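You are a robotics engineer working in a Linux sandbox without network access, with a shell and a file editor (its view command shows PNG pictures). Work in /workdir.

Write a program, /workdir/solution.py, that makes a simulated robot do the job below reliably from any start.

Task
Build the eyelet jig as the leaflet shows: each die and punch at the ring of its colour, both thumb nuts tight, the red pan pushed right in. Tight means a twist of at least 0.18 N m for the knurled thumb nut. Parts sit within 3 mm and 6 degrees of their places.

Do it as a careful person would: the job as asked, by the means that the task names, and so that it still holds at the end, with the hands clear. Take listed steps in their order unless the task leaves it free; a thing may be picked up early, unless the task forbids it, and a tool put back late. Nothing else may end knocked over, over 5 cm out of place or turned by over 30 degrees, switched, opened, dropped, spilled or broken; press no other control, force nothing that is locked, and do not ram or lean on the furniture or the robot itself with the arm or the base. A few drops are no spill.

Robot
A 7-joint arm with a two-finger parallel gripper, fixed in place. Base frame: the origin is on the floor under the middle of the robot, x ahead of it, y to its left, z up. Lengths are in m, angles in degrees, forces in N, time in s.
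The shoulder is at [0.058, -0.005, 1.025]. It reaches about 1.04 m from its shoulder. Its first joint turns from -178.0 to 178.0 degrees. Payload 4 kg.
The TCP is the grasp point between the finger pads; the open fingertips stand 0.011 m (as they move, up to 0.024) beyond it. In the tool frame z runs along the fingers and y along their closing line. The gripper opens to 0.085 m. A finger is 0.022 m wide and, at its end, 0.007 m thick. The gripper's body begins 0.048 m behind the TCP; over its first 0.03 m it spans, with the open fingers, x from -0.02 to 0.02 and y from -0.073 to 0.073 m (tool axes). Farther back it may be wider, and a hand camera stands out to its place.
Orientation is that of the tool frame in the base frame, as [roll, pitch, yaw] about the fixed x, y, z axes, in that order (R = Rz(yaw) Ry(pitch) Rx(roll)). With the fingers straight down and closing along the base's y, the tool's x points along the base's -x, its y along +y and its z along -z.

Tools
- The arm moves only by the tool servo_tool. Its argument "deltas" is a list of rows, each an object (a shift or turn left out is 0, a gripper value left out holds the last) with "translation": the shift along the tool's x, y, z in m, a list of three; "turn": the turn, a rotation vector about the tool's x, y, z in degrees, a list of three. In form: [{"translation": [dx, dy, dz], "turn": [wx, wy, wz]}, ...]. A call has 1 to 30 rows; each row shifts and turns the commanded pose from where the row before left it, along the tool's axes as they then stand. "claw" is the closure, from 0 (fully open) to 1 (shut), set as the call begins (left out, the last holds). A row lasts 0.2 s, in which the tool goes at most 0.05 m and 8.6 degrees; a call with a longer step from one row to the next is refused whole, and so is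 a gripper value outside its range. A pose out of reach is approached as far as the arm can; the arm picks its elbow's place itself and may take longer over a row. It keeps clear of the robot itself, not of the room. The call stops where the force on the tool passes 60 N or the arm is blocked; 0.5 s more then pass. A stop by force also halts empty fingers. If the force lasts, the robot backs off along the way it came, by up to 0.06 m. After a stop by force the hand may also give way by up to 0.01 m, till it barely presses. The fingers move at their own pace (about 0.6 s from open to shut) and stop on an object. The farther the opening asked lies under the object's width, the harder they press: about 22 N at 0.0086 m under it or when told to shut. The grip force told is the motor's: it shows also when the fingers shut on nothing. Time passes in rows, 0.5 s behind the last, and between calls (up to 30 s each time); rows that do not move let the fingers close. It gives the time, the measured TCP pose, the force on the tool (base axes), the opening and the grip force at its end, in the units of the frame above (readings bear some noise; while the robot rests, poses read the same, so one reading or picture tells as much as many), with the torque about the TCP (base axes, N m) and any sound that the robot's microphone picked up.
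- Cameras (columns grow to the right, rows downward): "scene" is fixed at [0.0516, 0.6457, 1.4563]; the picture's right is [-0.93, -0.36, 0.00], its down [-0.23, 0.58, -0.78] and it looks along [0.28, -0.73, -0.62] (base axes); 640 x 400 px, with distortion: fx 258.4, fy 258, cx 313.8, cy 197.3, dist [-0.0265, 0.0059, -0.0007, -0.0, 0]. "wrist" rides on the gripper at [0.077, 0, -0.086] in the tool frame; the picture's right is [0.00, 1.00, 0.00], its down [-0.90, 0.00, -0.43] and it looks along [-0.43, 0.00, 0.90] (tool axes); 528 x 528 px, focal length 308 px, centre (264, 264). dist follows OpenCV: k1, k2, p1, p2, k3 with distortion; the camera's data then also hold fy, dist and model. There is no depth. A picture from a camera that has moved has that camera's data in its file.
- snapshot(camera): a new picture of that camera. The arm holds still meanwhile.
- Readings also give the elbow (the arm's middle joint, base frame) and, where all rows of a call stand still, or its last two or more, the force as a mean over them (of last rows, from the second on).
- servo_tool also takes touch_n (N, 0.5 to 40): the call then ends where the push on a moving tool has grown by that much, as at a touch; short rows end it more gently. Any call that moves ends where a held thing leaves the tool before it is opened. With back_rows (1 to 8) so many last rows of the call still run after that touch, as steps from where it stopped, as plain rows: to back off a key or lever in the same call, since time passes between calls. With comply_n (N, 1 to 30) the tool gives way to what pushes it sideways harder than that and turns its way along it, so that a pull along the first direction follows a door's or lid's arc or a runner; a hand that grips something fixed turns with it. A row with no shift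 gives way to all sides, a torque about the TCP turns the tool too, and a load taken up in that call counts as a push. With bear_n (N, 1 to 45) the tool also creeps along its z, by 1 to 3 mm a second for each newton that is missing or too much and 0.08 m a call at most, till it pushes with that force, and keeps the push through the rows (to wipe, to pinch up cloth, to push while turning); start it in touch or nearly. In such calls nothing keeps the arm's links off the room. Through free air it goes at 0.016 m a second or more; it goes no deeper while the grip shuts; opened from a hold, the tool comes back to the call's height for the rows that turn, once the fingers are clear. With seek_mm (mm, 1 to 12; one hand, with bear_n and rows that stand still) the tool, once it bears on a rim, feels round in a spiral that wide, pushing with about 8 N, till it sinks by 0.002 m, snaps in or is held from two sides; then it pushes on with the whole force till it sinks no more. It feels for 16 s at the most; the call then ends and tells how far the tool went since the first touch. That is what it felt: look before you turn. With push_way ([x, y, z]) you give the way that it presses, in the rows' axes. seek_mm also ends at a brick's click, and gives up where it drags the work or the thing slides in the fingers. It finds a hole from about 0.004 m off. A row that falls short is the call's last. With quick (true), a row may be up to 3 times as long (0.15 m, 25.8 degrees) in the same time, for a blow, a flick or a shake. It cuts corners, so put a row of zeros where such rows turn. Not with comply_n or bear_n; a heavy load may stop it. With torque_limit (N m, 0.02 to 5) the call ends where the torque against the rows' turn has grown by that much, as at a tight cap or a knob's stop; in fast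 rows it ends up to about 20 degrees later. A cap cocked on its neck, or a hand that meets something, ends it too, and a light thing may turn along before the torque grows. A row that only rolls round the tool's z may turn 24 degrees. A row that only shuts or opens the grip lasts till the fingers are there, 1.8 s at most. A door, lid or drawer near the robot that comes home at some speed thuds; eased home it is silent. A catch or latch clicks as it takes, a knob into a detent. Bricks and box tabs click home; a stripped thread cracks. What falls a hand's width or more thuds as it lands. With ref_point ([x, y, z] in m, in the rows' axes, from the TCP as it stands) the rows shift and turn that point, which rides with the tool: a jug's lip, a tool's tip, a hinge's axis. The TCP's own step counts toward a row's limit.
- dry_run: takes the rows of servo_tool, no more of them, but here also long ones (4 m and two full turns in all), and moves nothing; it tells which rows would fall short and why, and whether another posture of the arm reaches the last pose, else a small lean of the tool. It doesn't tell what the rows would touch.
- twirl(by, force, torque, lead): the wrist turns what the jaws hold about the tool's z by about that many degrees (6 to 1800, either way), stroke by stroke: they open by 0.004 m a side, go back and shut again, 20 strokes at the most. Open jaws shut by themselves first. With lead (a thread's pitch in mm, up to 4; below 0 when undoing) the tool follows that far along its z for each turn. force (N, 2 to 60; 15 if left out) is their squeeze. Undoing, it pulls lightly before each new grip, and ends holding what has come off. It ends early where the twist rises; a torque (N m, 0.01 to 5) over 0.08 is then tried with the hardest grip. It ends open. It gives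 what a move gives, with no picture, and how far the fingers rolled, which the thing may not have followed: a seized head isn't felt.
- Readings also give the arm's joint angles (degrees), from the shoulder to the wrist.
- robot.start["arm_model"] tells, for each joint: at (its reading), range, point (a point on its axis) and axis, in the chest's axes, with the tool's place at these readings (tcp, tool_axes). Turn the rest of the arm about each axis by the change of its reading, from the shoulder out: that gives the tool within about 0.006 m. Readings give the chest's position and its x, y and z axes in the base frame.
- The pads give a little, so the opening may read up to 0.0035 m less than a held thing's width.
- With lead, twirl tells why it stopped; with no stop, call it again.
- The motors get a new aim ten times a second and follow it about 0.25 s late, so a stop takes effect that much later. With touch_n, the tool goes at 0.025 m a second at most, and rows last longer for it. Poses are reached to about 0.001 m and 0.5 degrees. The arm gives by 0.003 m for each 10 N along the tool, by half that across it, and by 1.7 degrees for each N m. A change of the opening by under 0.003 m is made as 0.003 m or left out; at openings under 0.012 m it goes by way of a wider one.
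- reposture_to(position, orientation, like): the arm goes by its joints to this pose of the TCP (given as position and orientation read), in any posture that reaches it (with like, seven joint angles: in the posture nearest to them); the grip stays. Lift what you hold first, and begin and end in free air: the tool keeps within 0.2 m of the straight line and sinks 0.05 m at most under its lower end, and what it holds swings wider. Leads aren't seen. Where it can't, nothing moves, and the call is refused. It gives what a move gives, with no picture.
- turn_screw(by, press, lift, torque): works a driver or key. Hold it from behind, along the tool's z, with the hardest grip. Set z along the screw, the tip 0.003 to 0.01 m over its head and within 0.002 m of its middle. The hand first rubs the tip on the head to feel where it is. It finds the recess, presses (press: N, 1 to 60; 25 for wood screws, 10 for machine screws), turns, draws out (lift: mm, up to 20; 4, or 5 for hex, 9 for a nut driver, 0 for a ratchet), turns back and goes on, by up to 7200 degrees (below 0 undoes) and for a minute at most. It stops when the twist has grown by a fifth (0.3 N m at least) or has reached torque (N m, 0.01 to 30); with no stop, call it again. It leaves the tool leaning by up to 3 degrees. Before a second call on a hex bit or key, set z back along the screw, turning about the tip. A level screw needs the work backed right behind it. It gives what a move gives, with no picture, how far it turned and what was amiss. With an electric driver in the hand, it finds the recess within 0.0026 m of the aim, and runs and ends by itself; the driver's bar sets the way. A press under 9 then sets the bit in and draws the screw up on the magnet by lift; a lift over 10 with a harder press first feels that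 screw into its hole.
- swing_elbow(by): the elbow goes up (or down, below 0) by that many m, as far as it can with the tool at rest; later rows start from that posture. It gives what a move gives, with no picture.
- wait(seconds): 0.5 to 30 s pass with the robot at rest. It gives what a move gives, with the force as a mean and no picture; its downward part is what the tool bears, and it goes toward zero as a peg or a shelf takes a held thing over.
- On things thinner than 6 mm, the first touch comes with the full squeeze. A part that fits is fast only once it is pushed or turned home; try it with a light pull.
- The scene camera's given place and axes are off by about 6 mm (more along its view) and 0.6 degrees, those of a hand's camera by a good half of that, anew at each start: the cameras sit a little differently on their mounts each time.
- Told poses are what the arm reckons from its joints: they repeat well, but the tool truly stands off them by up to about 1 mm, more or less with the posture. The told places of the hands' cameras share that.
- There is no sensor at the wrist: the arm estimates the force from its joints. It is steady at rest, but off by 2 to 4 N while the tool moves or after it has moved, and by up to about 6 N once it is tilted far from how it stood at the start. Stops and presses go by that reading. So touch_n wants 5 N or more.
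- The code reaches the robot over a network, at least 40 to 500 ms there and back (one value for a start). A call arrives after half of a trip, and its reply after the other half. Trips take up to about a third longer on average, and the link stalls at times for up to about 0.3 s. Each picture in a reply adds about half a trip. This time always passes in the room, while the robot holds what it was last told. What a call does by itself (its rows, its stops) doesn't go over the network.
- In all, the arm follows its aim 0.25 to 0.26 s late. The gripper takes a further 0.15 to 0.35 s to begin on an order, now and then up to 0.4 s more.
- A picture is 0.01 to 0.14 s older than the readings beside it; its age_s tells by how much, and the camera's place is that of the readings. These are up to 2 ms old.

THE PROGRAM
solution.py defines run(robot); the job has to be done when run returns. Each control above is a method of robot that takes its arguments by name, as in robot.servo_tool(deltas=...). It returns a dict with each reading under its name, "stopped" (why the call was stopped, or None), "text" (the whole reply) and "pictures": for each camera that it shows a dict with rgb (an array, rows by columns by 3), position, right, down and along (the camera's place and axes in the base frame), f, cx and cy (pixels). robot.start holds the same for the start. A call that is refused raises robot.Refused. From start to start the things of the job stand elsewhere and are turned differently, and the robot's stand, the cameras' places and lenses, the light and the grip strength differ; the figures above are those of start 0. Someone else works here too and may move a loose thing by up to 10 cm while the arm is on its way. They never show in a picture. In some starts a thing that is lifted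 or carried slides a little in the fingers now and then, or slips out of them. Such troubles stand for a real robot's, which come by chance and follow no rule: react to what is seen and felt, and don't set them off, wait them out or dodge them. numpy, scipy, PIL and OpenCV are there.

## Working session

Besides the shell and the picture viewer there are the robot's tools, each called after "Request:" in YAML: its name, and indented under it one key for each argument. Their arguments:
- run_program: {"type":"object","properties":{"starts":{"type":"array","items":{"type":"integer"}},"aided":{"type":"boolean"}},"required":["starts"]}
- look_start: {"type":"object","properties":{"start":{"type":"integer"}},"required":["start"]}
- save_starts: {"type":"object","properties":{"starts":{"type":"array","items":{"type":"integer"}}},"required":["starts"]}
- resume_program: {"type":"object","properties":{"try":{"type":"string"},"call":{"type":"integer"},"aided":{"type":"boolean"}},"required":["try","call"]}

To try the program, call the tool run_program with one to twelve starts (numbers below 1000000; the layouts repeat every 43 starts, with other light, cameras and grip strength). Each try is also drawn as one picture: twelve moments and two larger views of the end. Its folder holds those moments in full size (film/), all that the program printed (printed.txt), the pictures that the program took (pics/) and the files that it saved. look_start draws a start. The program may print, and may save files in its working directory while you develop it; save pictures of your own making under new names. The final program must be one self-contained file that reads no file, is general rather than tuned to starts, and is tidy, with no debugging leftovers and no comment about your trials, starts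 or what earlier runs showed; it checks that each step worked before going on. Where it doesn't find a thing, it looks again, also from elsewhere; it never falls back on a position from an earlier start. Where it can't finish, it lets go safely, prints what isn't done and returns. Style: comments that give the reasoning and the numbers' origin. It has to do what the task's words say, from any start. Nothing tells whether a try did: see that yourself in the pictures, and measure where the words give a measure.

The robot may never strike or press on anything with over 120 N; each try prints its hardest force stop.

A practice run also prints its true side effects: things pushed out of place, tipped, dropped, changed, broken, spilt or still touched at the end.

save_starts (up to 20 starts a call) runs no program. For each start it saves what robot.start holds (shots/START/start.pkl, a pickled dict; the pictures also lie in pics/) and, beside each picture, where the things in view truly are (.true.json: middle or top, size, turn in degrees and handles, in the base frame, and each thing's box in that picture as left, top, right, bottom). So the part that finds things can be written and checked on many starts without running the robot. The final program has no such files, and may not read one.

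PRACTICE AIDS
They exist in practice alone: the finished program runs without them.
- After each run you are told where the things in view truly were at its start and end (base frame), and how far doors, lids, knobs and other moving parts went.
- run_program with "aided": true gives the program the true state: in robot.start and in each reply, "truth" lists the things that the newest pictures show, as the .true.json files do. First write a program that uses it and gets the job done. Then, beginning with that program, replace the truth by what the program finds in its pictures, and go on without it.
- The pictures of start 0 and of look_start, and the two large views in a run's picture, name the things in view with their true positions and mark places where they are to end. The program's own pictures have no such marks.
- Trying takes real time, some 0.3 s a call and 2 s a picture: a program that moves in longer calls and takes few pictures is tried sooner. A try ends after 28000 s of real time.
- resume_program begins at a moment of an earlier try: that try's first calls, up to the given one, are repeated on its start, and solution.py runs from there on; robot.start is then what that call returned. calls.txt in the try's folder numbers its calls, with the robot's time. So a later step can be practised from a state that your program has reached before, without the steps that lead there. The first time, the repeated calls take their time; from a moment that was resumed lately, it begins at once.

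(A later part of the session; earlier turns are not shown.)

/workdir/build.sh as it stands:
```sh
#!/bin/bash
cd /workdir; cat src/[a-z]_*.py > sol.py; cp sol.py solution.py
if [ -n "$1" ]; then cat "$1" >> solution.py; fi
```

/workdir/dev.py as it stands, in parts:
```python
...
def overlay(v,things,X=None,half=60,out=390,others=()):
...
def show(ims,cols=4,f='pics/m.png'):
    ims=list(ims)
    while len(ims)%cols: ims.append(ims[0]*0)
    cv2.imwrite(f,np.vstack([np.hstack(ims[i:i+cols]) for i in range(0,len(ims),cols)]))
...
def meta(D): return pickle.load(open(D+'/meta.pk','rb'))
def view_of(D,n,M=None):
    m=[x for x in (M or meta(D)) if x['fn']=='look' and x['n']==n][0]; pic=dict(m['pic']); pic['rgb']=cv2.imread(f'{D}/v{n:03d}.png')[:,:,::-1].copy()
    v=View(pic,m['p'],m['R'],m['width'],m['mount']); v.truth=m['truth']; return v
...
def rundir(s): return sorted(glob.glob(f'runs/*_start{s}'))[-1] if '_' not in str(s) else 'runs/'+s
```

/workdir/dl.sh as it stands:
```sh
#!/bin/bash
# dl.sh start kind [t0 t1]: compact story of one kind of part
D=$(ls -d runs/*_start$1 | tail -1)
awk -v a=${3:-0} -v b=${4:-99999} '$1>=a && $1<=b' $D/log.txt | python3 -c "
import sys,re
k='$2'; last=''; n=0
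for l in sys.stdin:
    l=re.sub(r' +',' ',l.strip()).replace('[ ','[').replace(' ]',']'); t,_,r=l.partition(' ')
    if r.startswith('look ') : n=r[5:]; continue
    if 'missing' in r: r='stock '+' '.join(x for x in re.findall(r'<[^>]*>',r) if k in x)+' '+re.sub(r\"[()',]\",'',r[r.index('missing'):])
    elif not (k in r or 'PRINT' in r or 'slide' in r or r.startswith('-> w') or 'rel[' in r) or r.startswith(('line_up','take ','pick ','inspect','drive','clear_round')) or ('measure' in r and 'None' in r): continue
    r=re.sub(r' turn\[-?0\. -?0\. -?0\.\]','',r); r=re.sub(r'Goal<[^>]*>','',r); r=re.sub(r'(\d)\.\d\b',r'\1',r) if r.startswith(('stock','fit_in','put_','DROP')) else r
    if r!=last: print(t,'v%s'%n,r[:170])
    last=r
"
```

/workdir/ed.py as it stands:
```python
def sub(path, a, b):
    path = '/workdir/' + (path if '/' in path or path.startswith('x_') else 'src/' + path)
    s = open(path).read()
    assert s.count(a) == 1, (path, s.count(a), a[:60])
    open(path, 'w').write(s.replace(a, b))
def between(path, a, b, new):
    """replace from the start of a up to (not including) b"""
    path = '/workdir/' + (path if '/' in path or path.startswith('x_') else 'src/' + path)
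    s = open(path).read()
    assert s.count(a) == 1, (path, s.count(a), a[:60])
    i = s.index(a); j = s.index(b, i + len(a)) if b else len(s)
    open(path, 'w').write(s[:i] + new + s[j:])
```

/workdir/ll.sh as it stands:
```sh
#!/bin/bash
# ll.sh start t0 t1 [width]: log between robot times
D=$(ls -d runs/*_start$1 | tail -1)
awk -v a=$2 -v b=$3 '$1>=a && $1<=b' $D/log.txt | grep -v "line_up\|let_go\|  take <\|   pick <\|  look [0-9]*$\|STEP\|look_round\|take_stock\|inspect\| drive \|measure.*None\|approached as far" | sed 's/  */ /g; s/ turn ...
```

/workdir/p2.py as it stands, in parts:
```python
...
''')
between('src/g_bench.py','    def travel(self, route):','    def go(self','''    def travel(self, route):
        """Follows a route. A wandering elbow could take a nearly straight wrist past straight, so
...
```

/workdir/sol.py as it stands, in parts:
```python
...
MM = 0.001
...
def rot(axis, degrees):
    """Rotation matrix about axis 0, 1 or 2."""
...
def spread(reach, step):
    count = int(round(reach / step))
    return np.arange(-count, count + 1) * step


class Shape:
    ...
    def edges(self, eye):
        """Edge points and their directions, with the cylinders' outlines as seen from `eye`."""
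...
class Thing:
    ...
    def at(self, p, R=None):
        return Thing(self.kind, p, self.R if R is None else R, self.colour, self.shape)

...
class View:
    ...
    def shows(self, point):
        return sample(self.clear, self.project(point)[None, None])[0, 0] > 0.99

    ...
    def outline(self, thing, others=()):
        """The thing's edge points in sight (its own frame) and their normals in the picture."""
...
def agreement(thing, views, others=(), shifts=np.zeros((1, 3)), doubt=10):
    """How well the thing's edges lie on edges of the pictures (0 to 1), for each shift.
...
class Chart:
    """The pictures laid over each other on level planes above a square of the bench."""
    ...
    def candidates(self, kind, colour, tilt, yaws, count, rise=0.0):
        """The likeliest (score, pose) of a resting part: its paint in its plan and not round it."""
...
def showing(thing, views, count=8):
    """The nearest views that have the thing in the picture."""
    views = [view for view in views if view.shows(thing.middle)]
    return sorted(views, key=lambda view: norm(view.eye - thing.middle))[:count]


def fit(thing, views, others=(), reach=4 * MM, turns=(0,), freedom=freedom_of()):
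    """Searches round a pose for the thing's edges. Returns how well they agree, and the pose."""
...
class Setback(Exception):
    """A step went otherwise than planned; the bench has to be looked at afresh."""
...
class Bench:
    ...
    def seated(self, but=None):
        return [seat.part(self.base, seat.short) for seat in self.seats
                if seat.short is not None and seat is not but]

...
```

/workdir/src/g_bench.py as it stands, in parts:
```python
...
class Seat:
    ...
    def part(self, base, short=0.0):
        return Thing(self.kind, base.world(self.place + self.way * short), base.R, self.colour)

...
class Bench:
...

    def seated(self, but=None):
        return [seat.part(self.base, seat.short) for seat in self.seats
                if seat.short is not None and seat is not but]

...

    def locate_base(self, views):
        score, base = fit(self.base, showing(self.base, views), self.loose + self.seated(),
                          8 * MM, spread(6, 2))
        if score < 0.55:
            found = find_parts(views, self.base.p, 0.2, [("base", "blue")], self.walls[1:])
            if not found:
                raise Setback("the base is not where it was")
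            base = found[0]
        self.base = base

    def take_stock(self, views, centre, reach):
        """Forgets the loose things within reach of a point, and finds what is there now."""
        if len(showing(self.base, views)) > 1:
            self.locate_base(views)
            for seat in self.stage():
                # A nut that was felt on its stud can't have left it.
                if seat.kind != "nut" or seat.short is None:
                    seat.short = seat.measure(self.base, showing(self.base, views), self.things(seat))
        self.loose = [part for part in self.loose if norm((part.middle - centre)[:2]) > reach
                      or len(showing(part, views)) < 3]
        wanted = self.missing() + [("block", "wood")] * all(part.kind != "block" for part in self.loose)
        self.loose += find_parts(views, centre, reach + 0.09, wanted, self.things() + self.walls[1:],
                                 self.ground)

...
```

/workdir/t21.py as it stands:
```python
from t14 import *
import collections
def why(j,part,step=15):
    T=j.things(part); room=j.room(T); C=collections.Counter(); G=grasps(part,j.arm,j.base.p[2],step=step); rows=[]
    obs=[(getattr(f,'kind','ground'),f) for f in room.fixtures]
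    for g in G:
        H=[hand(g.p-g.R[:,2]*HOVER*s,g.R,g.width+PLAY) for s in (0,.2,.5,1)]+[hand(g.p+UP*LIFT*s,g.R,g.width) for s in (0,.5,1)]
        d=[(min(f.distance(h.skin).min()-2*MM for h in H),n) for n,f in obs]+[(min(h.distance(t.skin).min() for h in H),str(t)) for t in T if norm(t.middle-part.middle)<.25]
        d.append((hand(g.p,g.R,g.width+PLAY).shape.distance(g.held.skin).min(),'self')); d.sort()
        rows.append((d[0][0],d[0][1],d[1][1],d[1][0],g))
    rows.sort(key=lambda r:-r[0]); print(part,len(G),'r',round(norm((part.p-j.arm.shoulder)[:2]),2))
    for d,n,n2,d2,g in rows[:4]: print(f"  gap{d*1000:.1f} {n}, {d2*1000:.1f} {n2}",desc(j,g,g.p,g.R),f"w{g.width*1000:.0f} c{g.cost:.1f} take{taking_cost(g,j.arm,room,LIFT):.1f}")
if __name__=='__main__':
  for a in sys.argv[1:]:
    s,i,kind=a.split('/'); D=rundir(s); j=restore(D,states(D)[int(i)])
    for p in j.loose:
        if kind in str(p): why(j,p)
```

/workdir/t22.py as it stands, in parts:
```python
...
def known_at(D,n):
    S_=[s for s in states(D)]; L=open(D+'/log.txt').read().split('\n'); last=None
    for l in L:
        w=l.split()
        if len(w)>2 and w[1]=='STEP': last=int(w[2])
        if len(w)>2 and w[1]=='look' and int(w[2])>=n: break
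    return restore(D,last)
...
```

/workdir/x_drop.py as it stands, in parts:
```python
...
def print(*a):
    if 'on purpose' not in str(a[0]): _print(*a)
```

Request:
run_program:
  starts: [160,161,162,163,164,165,166,167,168,169]
  aided: true

```text
start 160: the program ran to its end; ended at 2090 s after 965 calls; force stops 0; side effects: none; picture: runs/026_start160/film.png
truly, at the start (base frame, m): eyelet jig base middle [0.56, 0.15, 0.787], turned -90.0 degrees; slug pan middle [0.42, 0.274, 0.747], turned -105.0 degrees; brass die middle [0.465, 0.355, 0.75], turned -77.0 degrees; brass punch middle [0.635, 0.4, 0.773], turned 136.0 degrees; black die middle [0.503, 0.355, 0.75], turned 9.0 degrees; black punch middle [0.637, 0.304, 0.773], turned 134.0 degrees; guide bridge middle [0.407, 0.087, 0.748], turned -71.0 degrees; spacer tube middle [0.508, -0.023, 0.755], turned 15.0 degrees; spacer tube middle [0.653, -0.131, 0.755], turned 179.0 degrees; knurled thumb nut middle [0.558, 0.01, 0.747], turned -51.0 degrees; knurled thumb nut middle [0.588, -0.042, 0.747], turned 103.0 degrees; eyelet jig leaflet middle [0.756, 0.15, 0.88], turned -90.0 degrees; punch block middle [0.556, 0.301, 0.752], turned -88.0 degrees; tension disc middle [0.449, -0.18, 0.761], turned 90.0 degrees; tension disc middle [0.501, -0.18, 0.761], turned 90.0 degrees; tension disc middle [0.553, -0.18, 0.761], turned 90.0 degrees
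truly, at the end (base frame, m): eyelet jig base middle [0.56, 0.15, 0.787], turned -90.0 degrees; slug pan middle [0.554, 0.149, 0.753], turned -90.0 degrees; brass die middle [0.572, 0.169, 0.775], turned 117.0 degrees; brass punch middle [0.572, 0.169, 0.819], turned -135.0 degrees; black die middle [0.572, 0.131, 0.775], turned -20.0 degrees; black punch middle [0.572, 0.131, 0.819], turned 44.0 degrees; guide bridge middle [0.572, 0.15, 0.814], turned -90.0 degrees; spacer tube middle [0.572, 0.084, 0.791], turned 31.0 degrees; spacer tube middle [0.572, 0.216, 0.791], turned -136.0 degrees; knurled thumb nut middle [0.572, 0.084, 0.829], turned -65.0 degrees; knurled thumb nut middle [0.572, 0.216, 0.829], turned 107.0 degrees; eyelet jig leaflet middle [0.756, 0.15, 0.88], turned -90.0 degrees; punch block middle [0.556, 0.301, 0.752], turned -88.0 degrees; tension disc middle [0.501, -0.18, 0.761], turned 90.0 degrees; tension disc middle [0.553, -0.18, 0.761], turned 90.0 degrees; tension disc middle [0.449, -0.18, 0.761], turned 90.0 degrees
drop pan
Setback: stopped in row 3: the held thing left the tool
Setback: the pan has turned in the fingers
Setback: the pan does not go in
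Setback: the brass die is not where it was
Setback: stopped in row 9: the held thing left the tool
drop brass die
drop bridge
Setback: the base is not where it was
Setback: the base is not where it was
Setback: the base is not where it was
Setback: the base is not where it was
Setback: the base is not where it was
Setback: the base is not where it was
Setback: the base is not where it was
Setback: the base is not where it was
Setback: the base is not where it was
Setback: the base is not where it was
Setback: the base is not where it was
drop brass punch
drop black punch
Setback: stopped in row 3: the held thing left the tool
The jig is built.
cpu 210 t 2089.3 looks 203 done 10

start 161: the program ran to its end; ended at 1310 s after 509 calls; force stops 0; side effects: none; picture: runs/026_start161/film.png
truly, at the start (base frame, m): eyelet jig base middle [0.71, 0.05, 0.787], turned -90.0 degrees; slug pan middle [0.576, 0.15, 0.747], turned 134.0 degrees; brass die middle [0.653, 0.203, 0.75], turned 94.0 degrees; brass punch middle [0.708, 0.284, 0.773], turned 104.0 degrees; black die middle [0.594, 0.286, 0.75], turned -79.0 degrees; black punch middle [0.748, 0.2, 0.778], turned -90.0 degrees; guide bridge middle [0.577, -0.118, 0.748], turned -87.0 degrees; spacer tube middle [0.631, -0.036, 0.755], turned 99.0 degrees; spacer tube middle [0.705, -0.141, 0.755], turned 153.0 degrees; knurled thumb nut middle [0.698, -0.094, 0.747], turned -172.0 degrees; knurled thumb nut middle [0.731, -0.205, 0.747], turned -141.0 degrees; tension disc middle [0.599, -0.28, 0.761], turned 90.0 degrees; punch block middle [0.722, 0.225, 0.752], turned -90.0 degrees
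truly, at the end (base frame, m): eyelet jig base middle [0.71, 0.05, 0.787], turned -90.0 degrees; slug pan middle [0.704, 0.051, 0.753], turned -90.0 degrees; brass die middle [0.722, 0.069, 0.775], turned 90.0 degrees; brass punch middle [0.722, 0.069, 0.819], turned 99.0 degrees; black die middle [0.722, 0.031, 0.775], turned -116.0 degrees; black punch middle [0.721, 0.03, 0.819], turned -139.0 degrees; guide bridge middle [0.722, 0.05, 0.814], turned -90.0 degrees; spacer tube middle [0.722, -0.015, 0.791], turned 99.0 degrees; spacer tube middle [0.722, 0.116, 0.791], turned 168.0 degrees; knurled thumb nut middle [0.722, -0.016, 0.829], turned -174.0 degrees; knurled thumb nut middle [0.722, 0.116, 0.829], turned -137.0 degrees; eyelet jig leaflet middle [0.883, 0.023, 0.88], turned -92.0 degrees; punch block middle [0.722, 0.225, 0.752], turned -90.0 degrees; tension disc middle [0.651, -0.28, 0.761], turned 90.0 degrees; tension disc middle [0.703, -0.28, 0.761], turned 90.0 degrees; tension disc middle [0.599, -0.28, 0.761], turned 90.0 degrees
drop pan
Setback: stopped in row 10: the held thing left the tool
drop black die
drop black punch
The jig is built.
cpu 109 t 1309.9 looks 91 done 10

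start 162: the program ran to its end; ended at 1291 s after 490 calls; force stops 0; side effects: none; picture: runs/026_start162/film.png
truly, at the start (base frame, m): eyelet jig base middle [0.66, 0.1, 0.787], turned -90.0 degrees; slug pan middle [0.538, 0.137, 0.747], turned 101.0 degrees; brass die middle [0.65, 0.215, 0.75], turned 133.0 degrees; brass punch middle [0.736, 0.283, 0.773], turned 132.0 degrees; black die middle [0.666, 0.345, 0.75], turned 34.0 degrees; black punch middle [0.745, 0.184, 0.773], turned 93.0 degrees; guide bridge middle [0.534, -0.009, 0.748], turned -79.0 degrees; spacer tube middle [0.631, -0.089, 0.755], turned 87.0 degrees; spacer tube middle [0.651, -0.043, 0.755], turned -92.0 degrees; knurled thumb nut middle [0.598, -0.033, 0.747], turned -105.0 degrees; knurled thumb nut middle [0.515, -0.16, 0.747], turned 89.0 degrees; punch block middle [0.672, 0.275, 0.752], turned -90.0 degrees; red collar template middle [0.446, 0.479, 0.752], turned -65.0 degrees
truly, at the end (base frame, m): eyelet jig base middle [0.66, 0.1, 0.787], turned -90.0 degrees; slug pan middle [0.655, 0.099, 0.753], turned -90.0 degrees; brass die middle [0.672, 0.119, 0.775], turned 76.0 degrees; brass punch middle [0.672, 0.119, 0.819], turned 102.0 degrees; black die middle [0.672, 0.081, 0.775], turned 19.0 degrees; black punch middle [0.672, 0.081, 0.819], turned 92.0 degrees; guide bridge middle [0.671, 0.1, 0.814], turned -90.0 degrees; spacer tube middle [0.672, 0.034, 0.791], turned 103.0 degrees; spacer tube middle [0.672, 0.166, 0.791], turned -61.0 degrees; knurled thumb nut middle [0.672, 0.166, 0.829], turned -97.0 degrees; knurled thumb nut middle [0.672, 0.034, 0.829], turned 82.0 degrees; eyelet jig leaflet middle [0.856, 0.1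, 0.88], turned -90.0 degrees; punch block middle [0.672, 0.276, 0.752], turned -90.0 degrees; tension disc middle [0.601, -0.23, 0.761], turned 90.0 degrees; tension disc middle [0.653, -0.23, 0.761], turned 90.0 degrees; tension disc middle [0.549, -0.23, 0.761], turned 90.0 degrees
drop brass die
Setback: the brass die has turned in the fingers
Setback: the die is not in its seat
The jig is built.
cpu 116 t 1290.4 looks 94 done 10

start 163: the program ran to its end; ended at 1998 s after 1009 calls; force stops 0; side effects: none; picture: runs/026_start163/film.png
truly, at the start (base frame, m): eyelet jig base middle [0.56, 0.0, 0.787], turned -90.0 degrees; slug pan middle [0.417, 0.064, 0.747], turned -91.0 degrees; brass die middle [0.509, 0.125, 0.75], turned -61.0 degrees; brass punch middle [0.547, 0.252, 0.773], turned 149.0 degrees; black die middle [0.503, 0.173, 0.75], turned 58.0 degrees; black punch middle [0.64, 0.112, 0.773], turned -40.0 degrees; guide bridge middle [0.457, -0.106, 0.748], turned 90.0 degrees; spacer tube middle [0.392, -0.055, 0.755], turned 15.0 degrees; spacer tube middle [0.417, -0.249, 0.755], turned -126.0 degrees; knurled thumb nut middle [0.611, -0.191, 0.747], turned -117.0 degrees; knurled thumb nut middle [0.525, -0.252, 0.747], turned 25.0 degrees; punch block middle [0.572, 0.175, 0.752], turned -90.0 degrees; small pocket template middle [0.507, 0.38, 0.752], turned -165.0 degrees; large pocket template middle [0.427, 0.38, 0.752], turned 10.0 degrees; cuff template middle [0.587, 0.38, 0.752], turned -82.0 degrees; red collar template middle [0.346, 0.379, 0.752], turned -65.0 degrees
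truly, at the end (base frame, m): eyelet jig base middle [0.56, 0.0, 0.787], turned -90.0 degrees; slug pan middle [0.554, 0.001, 0.753], turned -90.0 degrees; brass die middle [0.572, 0.019, 0.775], turned -169.0 degrees; brass punch middle [0.572, 0.019, 0.819], turned 119.0 degrees; black die middle [0.572, -0.019, 0.775], turned -95.0 degrees; black punch middle [0.573, -0.019, 0.819], turned -61.0 degrees; guide bridge middle [0.572, 0.0, 0.814], turned 90.0 degrees; spacer tube middle [0.572, 0.066, 0.791], turned 31.0 degrees; spacer tube middle [0.572, -0.066, 0.791], turned -51.0 degrees; knurled thumb nut middle [0.572, 0.066, 0.829], turned 126.0 degrees; knurled thumb nut middle [0.572, -0.066, 0.829], turned 27.0 degrees; eyelet jig leaflet middle [0.759, -0.005, 0.88], turned -90.0 degrees; punch block middle [0.572, 0.175, 0.752], turned -90.0 degrees; tension disc middle [0.501, -0.33, 0.761], turned 90.0 degrees; tension disc middle [0.553, -0.33, 0.761], turned 90.0 degrees; tension disc middle [0.449, -0.33, 0.761], turned 90.0 degrees
Setback: stopped in row 9: the held thing left the tool
drop black die
drop brass die
Setback: the black die slipped out
Setback: the black die has turned in the fingers
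drop spacer
drop bridge
Setback: stopped in row 9: the held thing left the tool
Setback: stopped in row 13: the held thing left the tool
Setback: stopped in row 20: the held thing left the tool
Setback: stopped in row 4: the held thing left the tool
drop nut
drop black punch
The jig is built.
cpu 223 t 1998.2 looks 186 done 10

start 164: the program ran to its end; ended at 1092 s after 509 calls; force stops 0; side effects: none; picture: runs/026_start164/film.png
truly, at the start (base frame, m): eyelet jig base middle [0.71, 0.05, 0.787], turned -90.0 degrees; slug pan middle [0.568, 0.038, 0.747], turned -80.0 degrees; brass die middle [0.739, 0.164, 0.75], turned -180.0 degrees; brass punch middle [0.794, 0.239, 0.773], turned 118.0 degrees; black die middle [0.639, 0.281, 0.75], turned 0.0 degrees; black punch middle [0.791, 0.17, 0.773], turned 22.0 degrees; guide bridge middle [0.645, -0.149, 0.748], turned -62.0 degrees; spacer tube middle [0.805, -0.197, 0.755], turned 87.0 degrees; spacer tube middle [0.559, -0.024, 0.755], turned 169.0 degrees; knurled thumb nut middle [0.792, -0.07, 0.747], turned -84.0 degrees; knurled thumb nut middle [0.731, -0.195, 0.747], turned 90.0 degrees
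truly, at the end (base frame, m): eyelet jig base middle [0.656, 0.111, 0.787], turned -11.0 degrees; slug pan middle [0.655, 0.105, 0.753], turned -12.0 degrees; brass die middle [0.64, 0.127, 0.775], turned -114.0 degrees; brass punch middle [0.794, 0.239, 0.773], turned 118.0 degrees; black die middle [0.677, 0.119, 0.775], turned 43.0 degrees; black punch middle [0.791, 0.17, 0.773], turned 22.0 degrees; guide bridge middle [0.659, 0.123, 0.814], turned -11.0 degrees; spacer tube middle [0.594, 0.136, 0.791], turned -175.0 degrees; spacer tube middle [0.723, 0.11, 0.791], turned -97.0 degrees; knurled thumb nut middle [0.669, -0.008, 0.747], turned 83.0 degrees; knurled thumb nut middle [0.594, 0.135, 0.829], turned 175.0 degrees; punch block middle [0.722, 0.225, 0.752], turned -90.0 degrees; eyelet jig leaflet middle [0.906, 0.05, 0.88], turned -90.0 degrees; large pocket template middle [0.577, 0.43, 0.752], turned 10.0 degrees; red collar template middle [0.497, 0.429, 0.752], turned -65.0 degrees; small pocket template middle [0.657, 0.43, 0.752], turned -165.0 degrees
drop brass die
Setback: the spacer is not where it was
drop nut
Setback: the base is not where it was
Setback: the base is not where it was
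Setback: the base is not where it was
Setback: the base is not where it was
Setback: the base is not where it was
Setback: the base is not where it was
Setback: the base is not where it was
Setback: the base is not where it was
Setback: the base is not where it was
Setback: the base is not where it was
Setback: the base is not where it was
Setback: the base is not where it was
Setback: the base is not where it was
Setback: the base is not where it was
Setback: the base is not where it was
Setback: the base is not where it was
Not done: steel nut, brass punch, black punch
cpu 152 t 1092.5 looks 132 done 7

start 165: the program ran to its end; ended at 487 s after 243 calls; force stops 0; side effects: none; picture: runs/026_start165/film.png
truly, at the start (base frame, m): eyelet jig base middle [0.325, 0.467, 0.787], turned -45.0 degrees; slug pan middle [0.172, 0.434, 0.747], turned 174.0 degrees; brass die middle [0.134, 0.529, 0.75], turned 101.0 degrees; brass punch middle [0.213, 0.687, 0.773], turned -61.0 degrees; black die middle [0.128, 0.625, 0.75], turned -156.0 degrees; black punch middle [0.28, 0.592, 0.773], turned -166.0 degrees; guide bridge middle [0.385, 0.325, 0.748], turned 57.0 degrees; spacer tube middle [0.538, 0.334, 0.755], turned 28.0 degrees; spacer tube middle [0.4, 0.505, 0.755], turned 152.0 degrees; knurled thumb nut middle [0.504, 0.276, 0.747], turned 43.0 degrees; knurled thumb nut middle [0.439, 0.271, 0.747], turned -70.0 degrees; red collar template middle [-0.093, 0.583, 0.752], turned -20.0 degrees; large pocket template middle [-0.037, 0.641, 0.752], turned 55.0 degrees
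truly, at the end (base frame, m): eyelet jig base middle [0.325, 0.467, 0.787], turned -45.0 degrees; slug pan middle [0.322, 0.462, 0.753], turned -45.0 degrees; brass die middle [0.32, 0.488, 0.775], turned 81.0 degrees; brass punch middle [0.213, 0.687, 0.773], turned -61.0 degrees; black die middle [0.179, 0.545, 0.75], turned -106.0 degrees; black punch middle [0.28, 0.592, 0.773], turned -166.0 degrees; guide bridge middle [0.385, 0.325, 0.748], turned 57.0 degrees; spacer tube middle [0.538, 0.334, 0.755], turned 28.0 degrees; spacer tube middle [0.4, 0.505, 0.755], turned 152.0 degrees; knurled thumb nut middle [0.504, 0.276, 0.747], turned 43.0 degrees; knurled thumb nut middle [0.439, 0.271, 0.747], turned -70.0 degrees; eyelet jig leaflet middle [0.459, 0.602, 0.88], turned -45.0 degrees; punch block middle [0.192, 0.611, 0.752], turned -42.0 degrees; tension disc middle [0.517, 0.192, 0.761], turned 135.0 degrees; tension disc middle [0.554, 0.228, 0.761], turned 135.0 degrees; tension disc middle [0.59, 0.265, 0.761], turned 135.0 degrees
Setback: the pan has turned in the fingers
drop black die
drop brass die
Setback: the black die can't be gripped
Setback: the black die can't be gripped
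Setback: the black die can't be gripped
Setback: the black die can't be gripped
Not done: black die, steel spacer, steel spacer, steel bridge, steel nut, steel nut, brass punch, black punch
cpu 113 t 486.8 looks 60 done 2

start 166: the program ran to its end; ended at 936 s after 418 calls; force stops 0; side effects: none; picture: runs/026_start166/film.png
truly, at the start (base frame, m): eyelet jig base middle [0.56, 0.05, 0.787], turned -90.0 degrees; slug pan middle [0.43, 0.085, 0.747], turned -175.0 degrees; brass die middle [0.48, 0.181, 0.75], turned -54.0 degrees; brass punch middle [0.679, 0.242, 0.773], turned -54.0 degrees; black die middle [0.473, 0.26, 0.75], turned -165.0 degrees; black punch middle [0.594, 0.195, 0.778], turned -93.0 degrees; guide bridge middle [0.472, -0.16, 0.748], turned -108.0 degrees; spacer tube middle [0.545, -0.127, 0.755], turned 136.0 degrees; spacer tube middle [0.469, -0.021, 0.755], turned 32.0 degrees; knurled thumb nut middle [0.607, -0.114, 0.747], turned 56.0 degrees; knurled thumb nut middle [0.596, -0.224, 0.747], turned -20.0 degrees; punch block middle [0.569, 0.221, 0.752], turned -93.0 degrees; eyelet jig leaflet middle [0.734, -0.027, 0.88], turned -91.0 degrees; small pocket template middle [0.507, 0.43, 0.752], turned -165.0 degrees; large pocket template middle [0.427, 0.43, 0.752], turned 10.0 degrees; cuff template middle [0.587, 0.43, 0.752], turned -82.0 degrees
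truly, at the end (base frame, m): eyelet jig base middle [0.56, 0.05, 0.787], turned -90.0 degrees; slug pan middle [0.554, 0.05, 0.753], turned -90.0 degrees; brass die middle [0.572, 0.069, 0.775], turned -70.0 degrees; brass punch middle [0.461, 0.249, 0.773], turned -39.0 degrees; black die middle [0.572, 0.031, 0.775], turned 163.0 degrees; black punch middle [0.594, 0.195, 0.778], turned -93.0 degrees; guide bridge middle [0.572, 0.051, 0.814], turned -90.0 degrees; spacer tube middle [0.572, 0.116, 0.791], turned 142.0 degrees; spacer tube middle [0.572, -0.016, 0.791], turned 26.0 degrees; knurled thumb nut middle [0.572, 0.116, 0.829], turned 58.0 degrees; knurled thumb nut middle [0.552, -0.167, 0.752], turned 44.0 degrees; punch block middle [0.569, 0.221, 0.752], turned -93.0 degrees; large pocket template middle [0.427, 0.43, 0.752], turned 10.0 degrees; red collar template middle [0.346, 0.429, 0.752], turned -65.0 degrees; small pocket template middle [0.507, 0.43, 0.752], turned -165.0 degrees; cuff template middle [0.587, 0.43, 0.752], turned -82.0 degrees
Setback: stopped in row 7: the held thing left the tool
drop nut
Setback: stopped in row 14: the held thing left the tool
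Setback: the nut can't be gripped
Setback: the nut can't be gripped
Setback: the nut can't be gripped
Setback: the nut can't be gripped
Not done: steel nut, brass punch, black punch
cpu 115 t 935.9 looks 90 done 7

start 167: the program ran to its end; ended at 1477 s after 620 calls; force stops 0; side effects: none; picture: runs/026_start167/film.png
truly, at the start (base frame, m): eyelet jig base middle [0.61, 0.2, 0.787], turned -90.0 degrees; slug pan middle [0.497, 0.311, 0.747], turned -81.0 degrees; brass die middle [0.525, 0.333, 0.754], turned -175.0 degrees; brass punch middle [0.699, 0.334, 0.773], turned -80.0 degrees; black die middle [0.586, 0.437, 0.75], turned 28.0 degrees; black punch middle [0.689, 0.244, 0.773], turned -78.0 degrees; guide bridge middle [0.509, 0.113, 0.748], turned 92.0 degrees; spacer tube middle [0.692, 0.081, 0.755], turned 171.0 degrees; spacer tube middle [0.694, 0.152, 0.755], turned -19.0 degrees; knurled thumb nut middle [0.62, 0.035, 0.747], turned -83.0 degrees; knurled thumb nut middle [0.509, -0.012, 0.747], turned 139.0 degrees; tension disc middle [0.499, -0.13, 0.761], turned 90.0 degrees; tension disc middle [0.551, -0.13, 0.761], turned 90.0 degrees; tension disc middle [0.603, -0.13, 0.761], turned 90.0 degrees; tension disc middle [0.499, -0.18, 0.758], turned 90.0 degrees; tension disc middle [0.551, -0.18, 0.758], turned 90.0 degrees
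truly, at the end (base frame, m): eyelet jig base middle [0.61, 0.2, 0.787], turned -90.0 degrees; slug pan middle [0.604, 0.201, 0.753], turned -90.0 degrees; brass die middle [0.622, 0.219, 0.775], turned 170.0 degrees; brass punch middle [0.621, 0.218, 0.819], turned 69.0 degrees; black die middle [0.622, 0.181, 0.775], turned -114.0 degrees; black punch middle [0.622, 0.181, 0.819], turned -80.0 degrees; guide bridge middle [0.622, 0.2, 0.814], turned 90.0 degrees; spacer tube middle [0.622, 0.134, 0.791], turned 155.0 degrees; spacer tube middle [0.622, 0.266, 0.791], turned -44.0 degrees; knurled thumb nut middle [0.622, 0.266, 0.829], turned -91.0 degrees; knurled thumb nut middle [0.622, 0.134, 0.829], turned 133.0 degrees; eyelet jig leaflet middle [0.809, 0.229, 0.88], turned -90.0 degrees; punch block middle [0.622, 0.375, 0.752], turned -90.0 degrees; tension disc middle [0.551, -0.13, 0.761], turned 90.0 degrees; tension disc middle [0.603, -0.13, 0.761], turned 90.0 degrees; tension disc middle [0.499, -0.13, 0.761], turned 90.0 degrees
Setback: stopped in row 7: the held thing left the tool
drop spacer
Setback: the nut is not where it was
drop brass punch
Setback: stopped in row 2: the force on the tool changed by as much as was asked
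Setback: stopped in row 18: the held thing left the tool
The jig is built.
cpu 132 t 1476.8 looks 118 done 10

start 168: the program ran to its end; ended at 1290 s after 550 calls; force stops 0; side effects: none; picture: runs/026_start168/film.png
truly, at the start (base frame, m): eyelet jig base middle [0.71, 0.1, 0.787], turned -90.0 degrees; slug pan middle [0.6, 0.221, 0.747], turned 86.0 degrees; brass die middle [0.649, 0.253, 0.75], turned -68.0 degrees; brass punch middle [0.796, 0.296, 0.773], turned -17.0 degrees; black die middle [0.644, 0.297, 0.75], turned 41.0 degrees; black punch middle [0.782, 0.229, 0.773], turned 42.0 degrees; guide bridge middle [0.578, -0.089, 0.748], turned 93.0 degrees; spacer tube middle [0.591, 0.091, 0.755], turned 33.0 degrees; spacer tube middle [0.607, 0.159, 0.755], turned -32.0 degrees; knurled thumb nut middle [0.751, -0.037, 0.747], turned 58.0 degrees; knurled thumb nut middle [0.635, -0.08, 0.747], turned 170.0 degrees; tension disc middle [0.599, -0.23, 0.761], turned 90.0 degrees; tension disc middle [0.599, -0.28, 0.758], turned 90.0 degrees; tension disc middle [0.651, -0.23, 0.761], turned 90.0 degrees; tension disc middle [0.651, -0.28, 0.758], turned 90.0 degrees; tension disc middle [0.703, -0.23, 0.761], turned 90.0 degrees
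truly, at the end (base frame, m): eyelet jig base middle [0.71, 0.1, 0.787], turned -90.0 degrees; slug pan middle [0.704, 0.099, 0.753], turned -90.0 degrees; brass die middle [0.722, 0.119, 0.775], turned 117.0 degrees; brass punch middle [0.722, 0.119, 0.819], turned -32.0 degrees; black die middle [0.722, 0.082, 0.775], turned -60.0 degrees; black punch middle [0.722, 0.081, 0.819], turned 72.0 degrees; guide bridge middle [0.722, 0.1, 0.814], turned 90.0 degrees; spacer tube middle [0.721, 0.166, 0.791], turned 33.0 degrees; spacer tube middle [0.722, 0.035, 0.791], turned -48.0 degrees; knurled thumb nut middle [0.722, 0.166, 0.829], turned 43.0 degrees; knurled thumb nut middle [0.722, 0.034, 0.829], turned 150.0 degrees; eyelet jig leaflet middle [0.907, 0.13, 0.88], turned -90.0 degrees; punch block middle [0.722, 0.275, 0.752], turned -90.0 degrees; tension disc middle [0.651, -0.23, 0.761], turned 90.0 degrees; tension disc middle [0.703, -0.23, 0.761], turned 90.0 degrees; tension disc middle [0.599, -0.23, 0.761], turned 90.0 degrees
drop black die
drop brass die
drop bridge
drop brass punch
The jig is built.
cpu 133 t 1289.9 looks 107 done 10

start 169: the program ran to its end; ended at 1391 s after 697 calls; force stops 0; side effects: none; picture: runs/026_start169/film.png
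truly, at the start (base frame, m): eyelet jig base middle [0.68, 0.116, 0.787], turned -91.0 degrees; slug pan middle [0.552, 0.134, 0.747], turned -144.0 degrees; brass die middle [0.548, 0.184, 0.75], turned 72.0 degrees; brass punch middle [0.694, 0.333, 0.773], turned -170.0 degrees; black die middle [0.623, 0.343, 0.75], turned -64.0 degrees; black punch middle [0.699, 0.248, 0.778], turned -88.0 degrees; guide bridge middle [0.519, -0.112, 0.748], turned 71.0 degrees; spacer tube middle [0.835, -0.179, 0.755], turned 81.0 degrees; spacer tube middle [0.776, -0.143, 0.755], turned -126.0 degrees; knurled thumb nut middle [0.526, 0.025, 0.747], turned -25.0 degrees; knurled thumb nut middle [0.673, -0.049, 0.747], turned -42.0 degrees; tension disc middle [0.549, -0.23, 0.761], turned 90.0 degrees; punch block middle [0.672, 0.272, 0.752], turned -88.0 degrees; tension disc middle [0.601, -0.23, 0.761], turned 90.0 degrees; eyelet jig leaflet middle [0.839, 0.104, 0.88], turned -90.0 degrees
truly, at the end (base frame, m): eyelet jig base middle [0.669, 0.036, 0.787], turned -90.0 degrees; slug pan middle [0.664, 0.037, 0.753], turned -90.0 degrees; brass die middle [0.682, 0.055, 0.775], turned 39.0 degrees; brass punch middle [0.694, 0.333, 0.773], turned -170.0 degrees; black die middle [0.681, 0.017, 0.775], turned 90.0 degrees; black punch middle [0.529, 0.24, 0.773], turned -88.0 degrees; guide bridge middle [0.682, 0.036, 0.814], turned 90.0 degrees; spacer tube middle [0.682, 0.102, 0.791], turned 147.0 degrees; spacer tube middle [0.682, -0.03, 0.791], turned -136.0 degrees; knurled thumb nut middle [0.682, 0.102, 0.829], turned -64.0 degrees; knurled thumb nut middle [0.644, 0.193, 0.752], turned 77.0 degrees; eyelet jig leaflet middle [0.839, 0.104, 0.88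], turned -90.0 degrees; tension disc middle [0.601, -0.23, 0.761], turned 90.0 degrees; tension disc middle [0.653, -0.23, 0.761], turned 90.0 degrees; tension disc middle [0.549, -0.23, 0.761], turned 90.0 degrees; tension disc middle [0.705, -0.23, 0.761], turned 90.0 degrees
drop black die
Setback: stopped in row 4: the held thing left the tool
drop bridge
Setback: the bridge is not where it was
drop nut
Setback: the base is not where it was
Setback: the base is not where it was
Setback: the base is not where it was
Setback: the base is not where it was
Setback: the base is not where it was
Setback: the base is not where it was
Setback: the base is not where it was
Setback: the base is not where it was
Setback: the base is not where it was
Setback: the base is not where it was
Setback: the base is not where it was
Setback: the base is not where it was
Setback: the base is not where it was
Setback: the base is not where it was
Setback: the base is not where it was
Setback: the base is not where it was
Not done: steel nut, brass punch, black punch
cpu 199 t 1390.9 looks 169 done 7
```

```bash
cd /workdir; for s in 164 169 160; do echo "== $s"; grep -B12 -m2 "base is not where" runs/026_start$s/log.txt | cut -c1-150 | sed 's/  */ /g' | tail -18; done
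```

```text
== 164
 799.0 let_go
 803.3 look_round .
 808.6 look 69
 812.8 look 70
 817.2 look 71
 823.0 look 72
 823.0 take_stock . . 0.08
 823.0 fit base 0.51 d[-7.4 4.4 2.9] turn[ 0. -0. 0.1]
 823.0 PRINT Setback: the base is not where it was
 823.0 recover
 823.0 look_round .
 827.1 look 73
 831.3 look 74
 835.6 look 75
 841.2 look 76
 841.2 take_stock . . 0.08
 841.2 fit base 0.48 d[-1.6 -9.2 3.1] turn[-0. -0. -0.]
 841.2 PRINT Setback: the base is not where it was
== 169
1088.0 let_go
1092.0 look_round .
1095.4 look 106
1099.5 look 107
1103.9 look 108
1109.2 look 109
1109.2 take_stock . . 0.08
1109.2 fit base 0.40 d[6.5 5. 0.2] turn[-0. 0. -0.]
1109.2 PRINT Setback: the base is not where it was
1109.2 recover
1109.2 look_round .
1113.4 look 110
1117.5 look 111
1121.9 look 112
1127.2 look 113
1127.2 take_stock . . 0.08
1127.2 fit base 0.36 d[-6.2 3.9 0.2] turn[-0. -0. -0.1]
1127.2 PRINT Setback: the base is not where it was
== 160
 996.3 recover
1000.3 look_round .
1005.6 look 108
1009.9 look 109
1014.4 look 110
1018.7 look 111
1018.7 take_stock . . 0.08
1018.7 fit base 0.51 d[ 0.1 0.1 -0. ] turn[0. 0. 0.]
1018.7 PRINT Setback: the base is not where it was
1018.7 recover
1018.7 look_round .
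1024.7 look 112
1029.0 look 113
1035.0 look 114
1040.8 look 115
1040.8 take_stock . . 0.08
1040.8 fit base 0.55 d[ 0.1 -0. -0. ] turn[ 0. -0. 0.2]
1040.8 PRINT Setback: the base is not where it was
```

```bash
cd /workdir; python3 - <<'E'
from t22 import *
ims=[]
for s,n0 in (('164',69),('169',106),('160',108)):
    D=rundir(s); M=meta(D); V=[view_of(D,n,M) for n in range(n0,n0+4)]; j=known_at(D,n0); O=j.loose+j.seated()
    print(s,[(v.shows(j.base.middle),len(v.outline(j.base,O)[0]),round(agreement(j.base,[v],O)[0],2)) for v in V],j.base.p,[t['centre'] for v in V for t in v.truth if t['name']=='eyelet jig base'][:1],j.base.middle)
    ims+=[overlay(v,[j.base],None,out=340,others=O) for v in V]
show(ims,4)
E
./ll.sh 164 740 803 | tail -22
```

```text
164 [(np.True_, 245, np.float64(-0.03)), (np.True_, 232, np.float64(-0.03)), (np.True_, 310, np.float64(0.01)), (np.True_, 316, np.float64(0.03))] [0.72 0.05 0.74] [[0.656, 0.111, 0.787]] [0.71 0.05 0.79]
169 [(np.True_, 320, np.float64(0.01)), (np.True_, 303, np.float64(-0.0)), (np.True_, 206, np.float64(0.17)), (np.True_, 230, np.float64(0.02))] [0.69 0.12 0.74] [[0.669, 0.036, 0.787]] [0.68 0.12 0.79]
160 [(np.True_, 358, np.float64(0.46)), (np.True_, 369, np.float64(0.49)), (np.True_, 335, np.float64(0.5)), (np.True_, 406, np.float64(0.54))] [0.57 0.15 0.74] [[0.56, 0.15, 0.787]] [0.56 0.15 0.79]
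 747.9 ! [722.5 116.5 848.] F [0.4, 0.7, -0.7] ['fingers rolled: 442.0', 'strokes: 5', 'stopped: the twist at the wrist rose to the torque asked for']
 761.5 ! [722.3 116.4 846.9] F [-1.3, 0.7, -0.7] ['fingers rolled: 1.0', 'strokes: 2', 'stopped: the twist at the wrist rose to the torque asked for']
 761.5 -> True 0.0
 765.2 fit base 0.74 d[0. -0.3 0.] turn[0. 0. -0.2]
 765.2 put_aside <nut [668.7 -8.5 753.9] y-0 t180>
 765.2 clear_round <nut [668.7 -8.5 753.9] y-0 t180> .
 765.2 slide <base [641.7 129.7 739.9] y-10 t0> G(h-90 t0 held[0. 0. 36.7])
 781.4 fit base 0.61 d[0.3 -0. 0.] turn[0. 0. 0.1]
 791.1 -> w74.8 f42.4 held[0.5 0. 36.5]
 791.1 fit base 0.63 d[-1.3 0.4 0.]
```

View /workdir/pics/m.png

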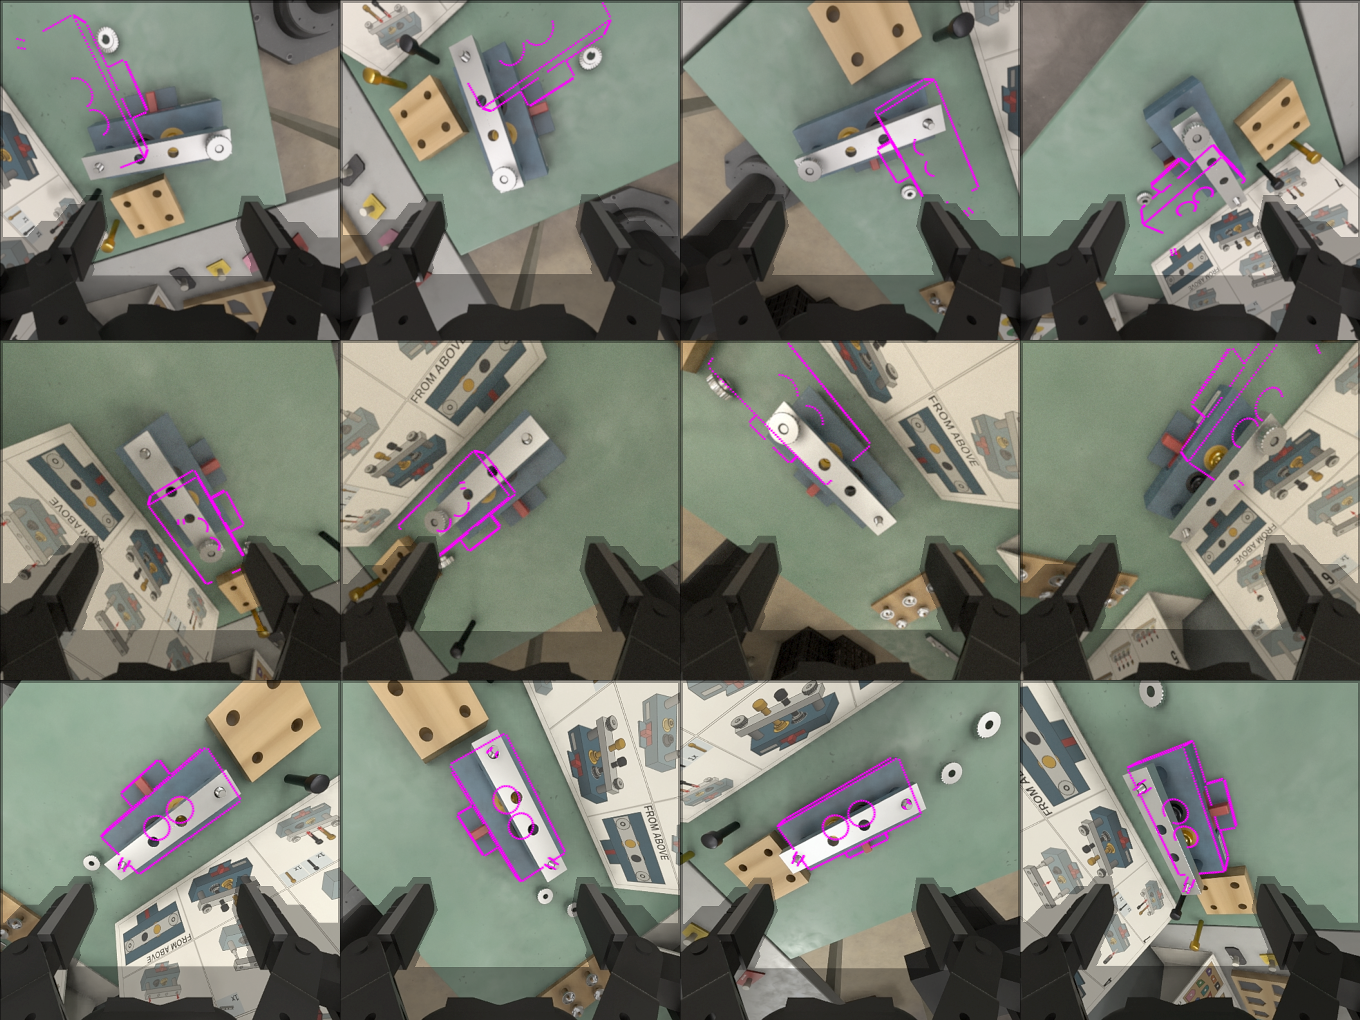

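```bash
cd /workdir; export OMP_NUM_THREADS=1; python3 - <<'E'
from ed import *
between('g_bench.py','    def locate_base(self, views):','    def take_stock','''    def locate_base(self, views):
        """Finds the base again, with all that is built on it: where it was, or else further off."""
        def near(base, reach):
            for reach in (reach, 2 * MM):
                score, base = fit(base, showing(base, views), self.loose + self.seated(base=base),
                                  reach, spread(6, 2))
            return score, base

        fits = [near(self.base, 8 * MM)]
        if fits[0][0] < 0.62:
            yaws = round(self.base.yaw) + spread(60, 10)
            seeds = Chart(views, self.base.p, 0.25).candidates("base", "blue", 0, yaws, 3)
            fits += [near(self.base, 35 * MM)] + [near(seed, 15 * MM) for _, seed in seeds]
        # A part that has fallen on the base can hide a third of its edges.
        score, base = max(fits, key=lambda found: found[0])
        if score < 0.4:
            raise Setback("the base is not where it was")
        self.base = base

''')
sub('g_bench.py','''    def seated(self, but=None):
        return [seat.part(self.base, seat.short) for''','''    def seated(self, but=None, base=None):
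        return [seat.part(base or self.base, seat.short) for''')
E
./build.sh; grep -n "" runs/026_start164/moves.txt | awk '$1 ~ /:(79[0-9]|80[0-3])\./' | cut -c1-150; python3 - <<'E'
from t22 import *
for s,n0 in (('164',69),('169',106),('160',108),('160',112)):
    D=rundir(s); M=meta(D); V=[view_of(D,n,M) for n in range(n0,n0+4)]; j=known_at(D,n0); t=time.time()
    if s=='164': j.base=j.base.at([.6417,.1297,j.base.p[2]],rot(2,-10))
    j.locate_base(V); print(s,j.base.middle*1000,j.base.yaw,agreement(j.base,V,j.loose+j.seated()),[(t['centre'],t['yaw']) for v in V for t in v.truth if t['name']=='eyelet jig base'][:1],round(time.time()-t))
E
python3 t21.py 165/-1/black 166/-1/nut; ./dl.sh 165 die 230 420; ./dl.sh 166 nut 700 850 | tail -12
```

```text
274:791.1 #341 grip [722.2  50.2 776.4] F [-5.0, 1.5, 2.7] T [-0.24, -0.7, -0.02] w 0.0748 q [9.8, 63.9, 15.5, 50.3, -15.1, 67.6, -86.8] 
275:797.5 #343 follow [649.  119.8 778.9] F [9.7, -9.0, -2.4] T [0.11, -0.15, -0.45] w 0.0756 q [10.9, 54.1, -1.6, 71.7, 2.5, 53.3, -25.0] 
276:798.2 #344 follow [643.8 125.3 779.1] F [11.8, -14.7, -5.3] T [0.33, 0.29, -0.39] w 0.0753 q [11.4, 53.8, -1.8, 72.2, 2.5, 53.4, -25.0] 
277:799.0 #345 follow [643.3 125.9 778.7] F [1.1, -3.0, 3.6] T [0.06, 0.15, 0.01] w 0.0748 q [11.1, 54.0, -2.0, 71.8, 2.3, 53.9, -24.6] 
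278:801.0 #346 grip [643.3 126.1 778.7] F [-1.3, 0.1, -0.8] T [-0.15, -0.12, -0.14] w 0.0848 q [11.1, 54.1, -2.0, 71.8, 2.2, 53.9, -24.7] 
279:802.5 #347 follow [641.8 130.2 816.5] F [0.2, 0.6, -2.4] T [-0.05, 0.2, -0.3] w 0.0848 q [11.4, 51.1, -2.4, 70.4, 2.4, 58.4, -23.9] 
280:803.3 #348 follow [641.3 130.1 830.5] F [-0.7, 1.5, -1.4] T [-0.22, -0.01, -0.06] w 0.0848 q [11.4, 50.0, -2.4, 69.8, 2.3, 60.2, -23.8] 
164 [656.   110.64 786.9 ] -10.95719041901023 [0.69] [([0.656, 0.111, 0.787], -11.0)] 4
169 [670.52  36.13 788.4 ] -89.94798869538404 [0.65] [([0.669, 0.036, 0.787], -90.0)] 4
160 [560.56 149.52 786.6 ] -90.04880619312256 [0.51] [([0.56, 0.15, 0.787], -90.0)] 5
160 [560.51 149.73 786.6 ] -90.21079482623364 [0.55] [([0.56, 0.15, 0.787], -90.0)] 5
black punch 17614 r 0.63
  gap5.2 self, 20.9 base h20 t0 r0.63 s0.0 w20 c0.0 take0.0
  gap5.2 self, 22.6 base h20 t0 r0.63 s0.0 w20 c0.0 take0.0
  gap5.2 self, 24.3 base h20 t0 r0.63 s0.0 w20 c0.0 take0.0
  gap5.2 self, 23.7 block h35 t0 r0.63 s0.0 w20 c0.0 take0.0
black die 402 r 0.55
  gap-3.0 block, 5.2 self h60 t20 r0.56 s0.0 w22 c7.9 takeinf
  gap-3.0 block, 5.2 self h-120 t-20 r0.56 s0.0 w22 c7.9 takeinf
  gap-3.0 block, 5.2 self h60 t20 r0.56 s0.0 w22 c10.5 takeinf
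  gap-3.0 block, 5.2 self h-120 t-20 r0.56 s0.0 w22 c10.5 takeinf
nut 438 r 0.71
  gap-23.7 leaflet, 4.8 self h-18 t50 r0.70 sinf w25 c14.9 takeinf
  gap-23.7 leaflet, 4.8 self h-18 t50 r0.70 sinf w25 c17.3 takeinf
  gap-24.2 leaflet, 4.8 self h-18 t50 r0.70 sinf w25 c11.7 takeinf
  gap-24.3 leaflet, 4.8 self h-18 t50 r0.70 sinf w25 c16.3 takeinf
250.8 v31 -> True rel[0. 0.3 0.6]
254.3 v32 fit_in <black die [127 625 740] y0 t0> G(h-45 t0 held[7. -0. 36])  [black die 19]
270.8 v33 fit black die 0.71 d[-0.7 0.5 -0.]
280.4 v33 -> w22.1 f20.0 held[6.8 -0. 36.9]
280.4 v34 fit black die 0.62 d[0.3 1.1 0.]
284.9 v34 DROP <black die [175 533 778] y39 t0> rel [-152 -70 38]
309.9 v38 stock <brass die [133 529 740] y1 t0> <black die [185 539 746] y-131 t69> missing []
309.9 v38 fit_in <brass die [133 529 740] y1 t0> G(h-30 t0 held[0. 0. 36])  [brass die -19]
334.1 v39 fit brass die 0.82 d[-1.1 0.8 -0.]
341.3 v39 -> w21.6 f20.1 held[0.7 0. 36.8]
341.3 v40 fit brass die 0.74 d[0.3 0.9 0.]
342.8 v40 DROP <brass die [132 528 755] y60 t0> rel [-179 -105 14]
369.0 v44 stock <brass die [132 529 740] y1 t0> <black die [185 539 746] y-132 t69> missing []
369.0 v44 fit_in <brass die [132 529 740] y1 t0> G(h150 t0 held[0. 0. 36])  [brass die -19]
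393.8 v45 fit brass die 0.83 d[-0.1 0.6 -0.]
401.8 v45 -> w21.6 f19.4 held[-0.1 0. 36.6]
401.8 v46 fit brass die 0.72 d[-0.1 0.5 -0.]
407.8 v47 fit_held brass die 0.71 d[0.2 -0.1 -0.4]
412.9 v47 -> True rel[-0.2 -0.2 0.3]
416.4 v48 measure [brass die -19] 0 a0.78 p0.96
416.4 v48 put_aside <black die [185 539 746] y-132 t69>
416.4 v48 PRINT Setback: the black die can't be gripped
733.9 v58 fit_in <nut [529 -157 739] y0 t0> G(h90 t0 held[0. 0. 26])  [steel nut 66]
742.4 v59 fit nut 0.68 d[0.3 0.4 0.]
751.2 v59 -> w24.9 f39.4 held[-0.8 0. 25.6]
751.2 v60 fit nut 0.62 d[-0.4 0.8 0.]
756.2 v60 PRINT Setback: stopped in row 14: the held thing left the tool
779.9 v64 stock <nut [572 115 821] y-90 t0> missing [nut steel]
817.9 v74 stock <nut [744 193 795] y97 t33> <nut [572 114 821] y-90 t0> missing []
817.9 v74 put_aside <nut [744 193 795] y97 t33>
848.5 v75 -> w19.5 f38.8 held[-0. 0. 67.6]
```

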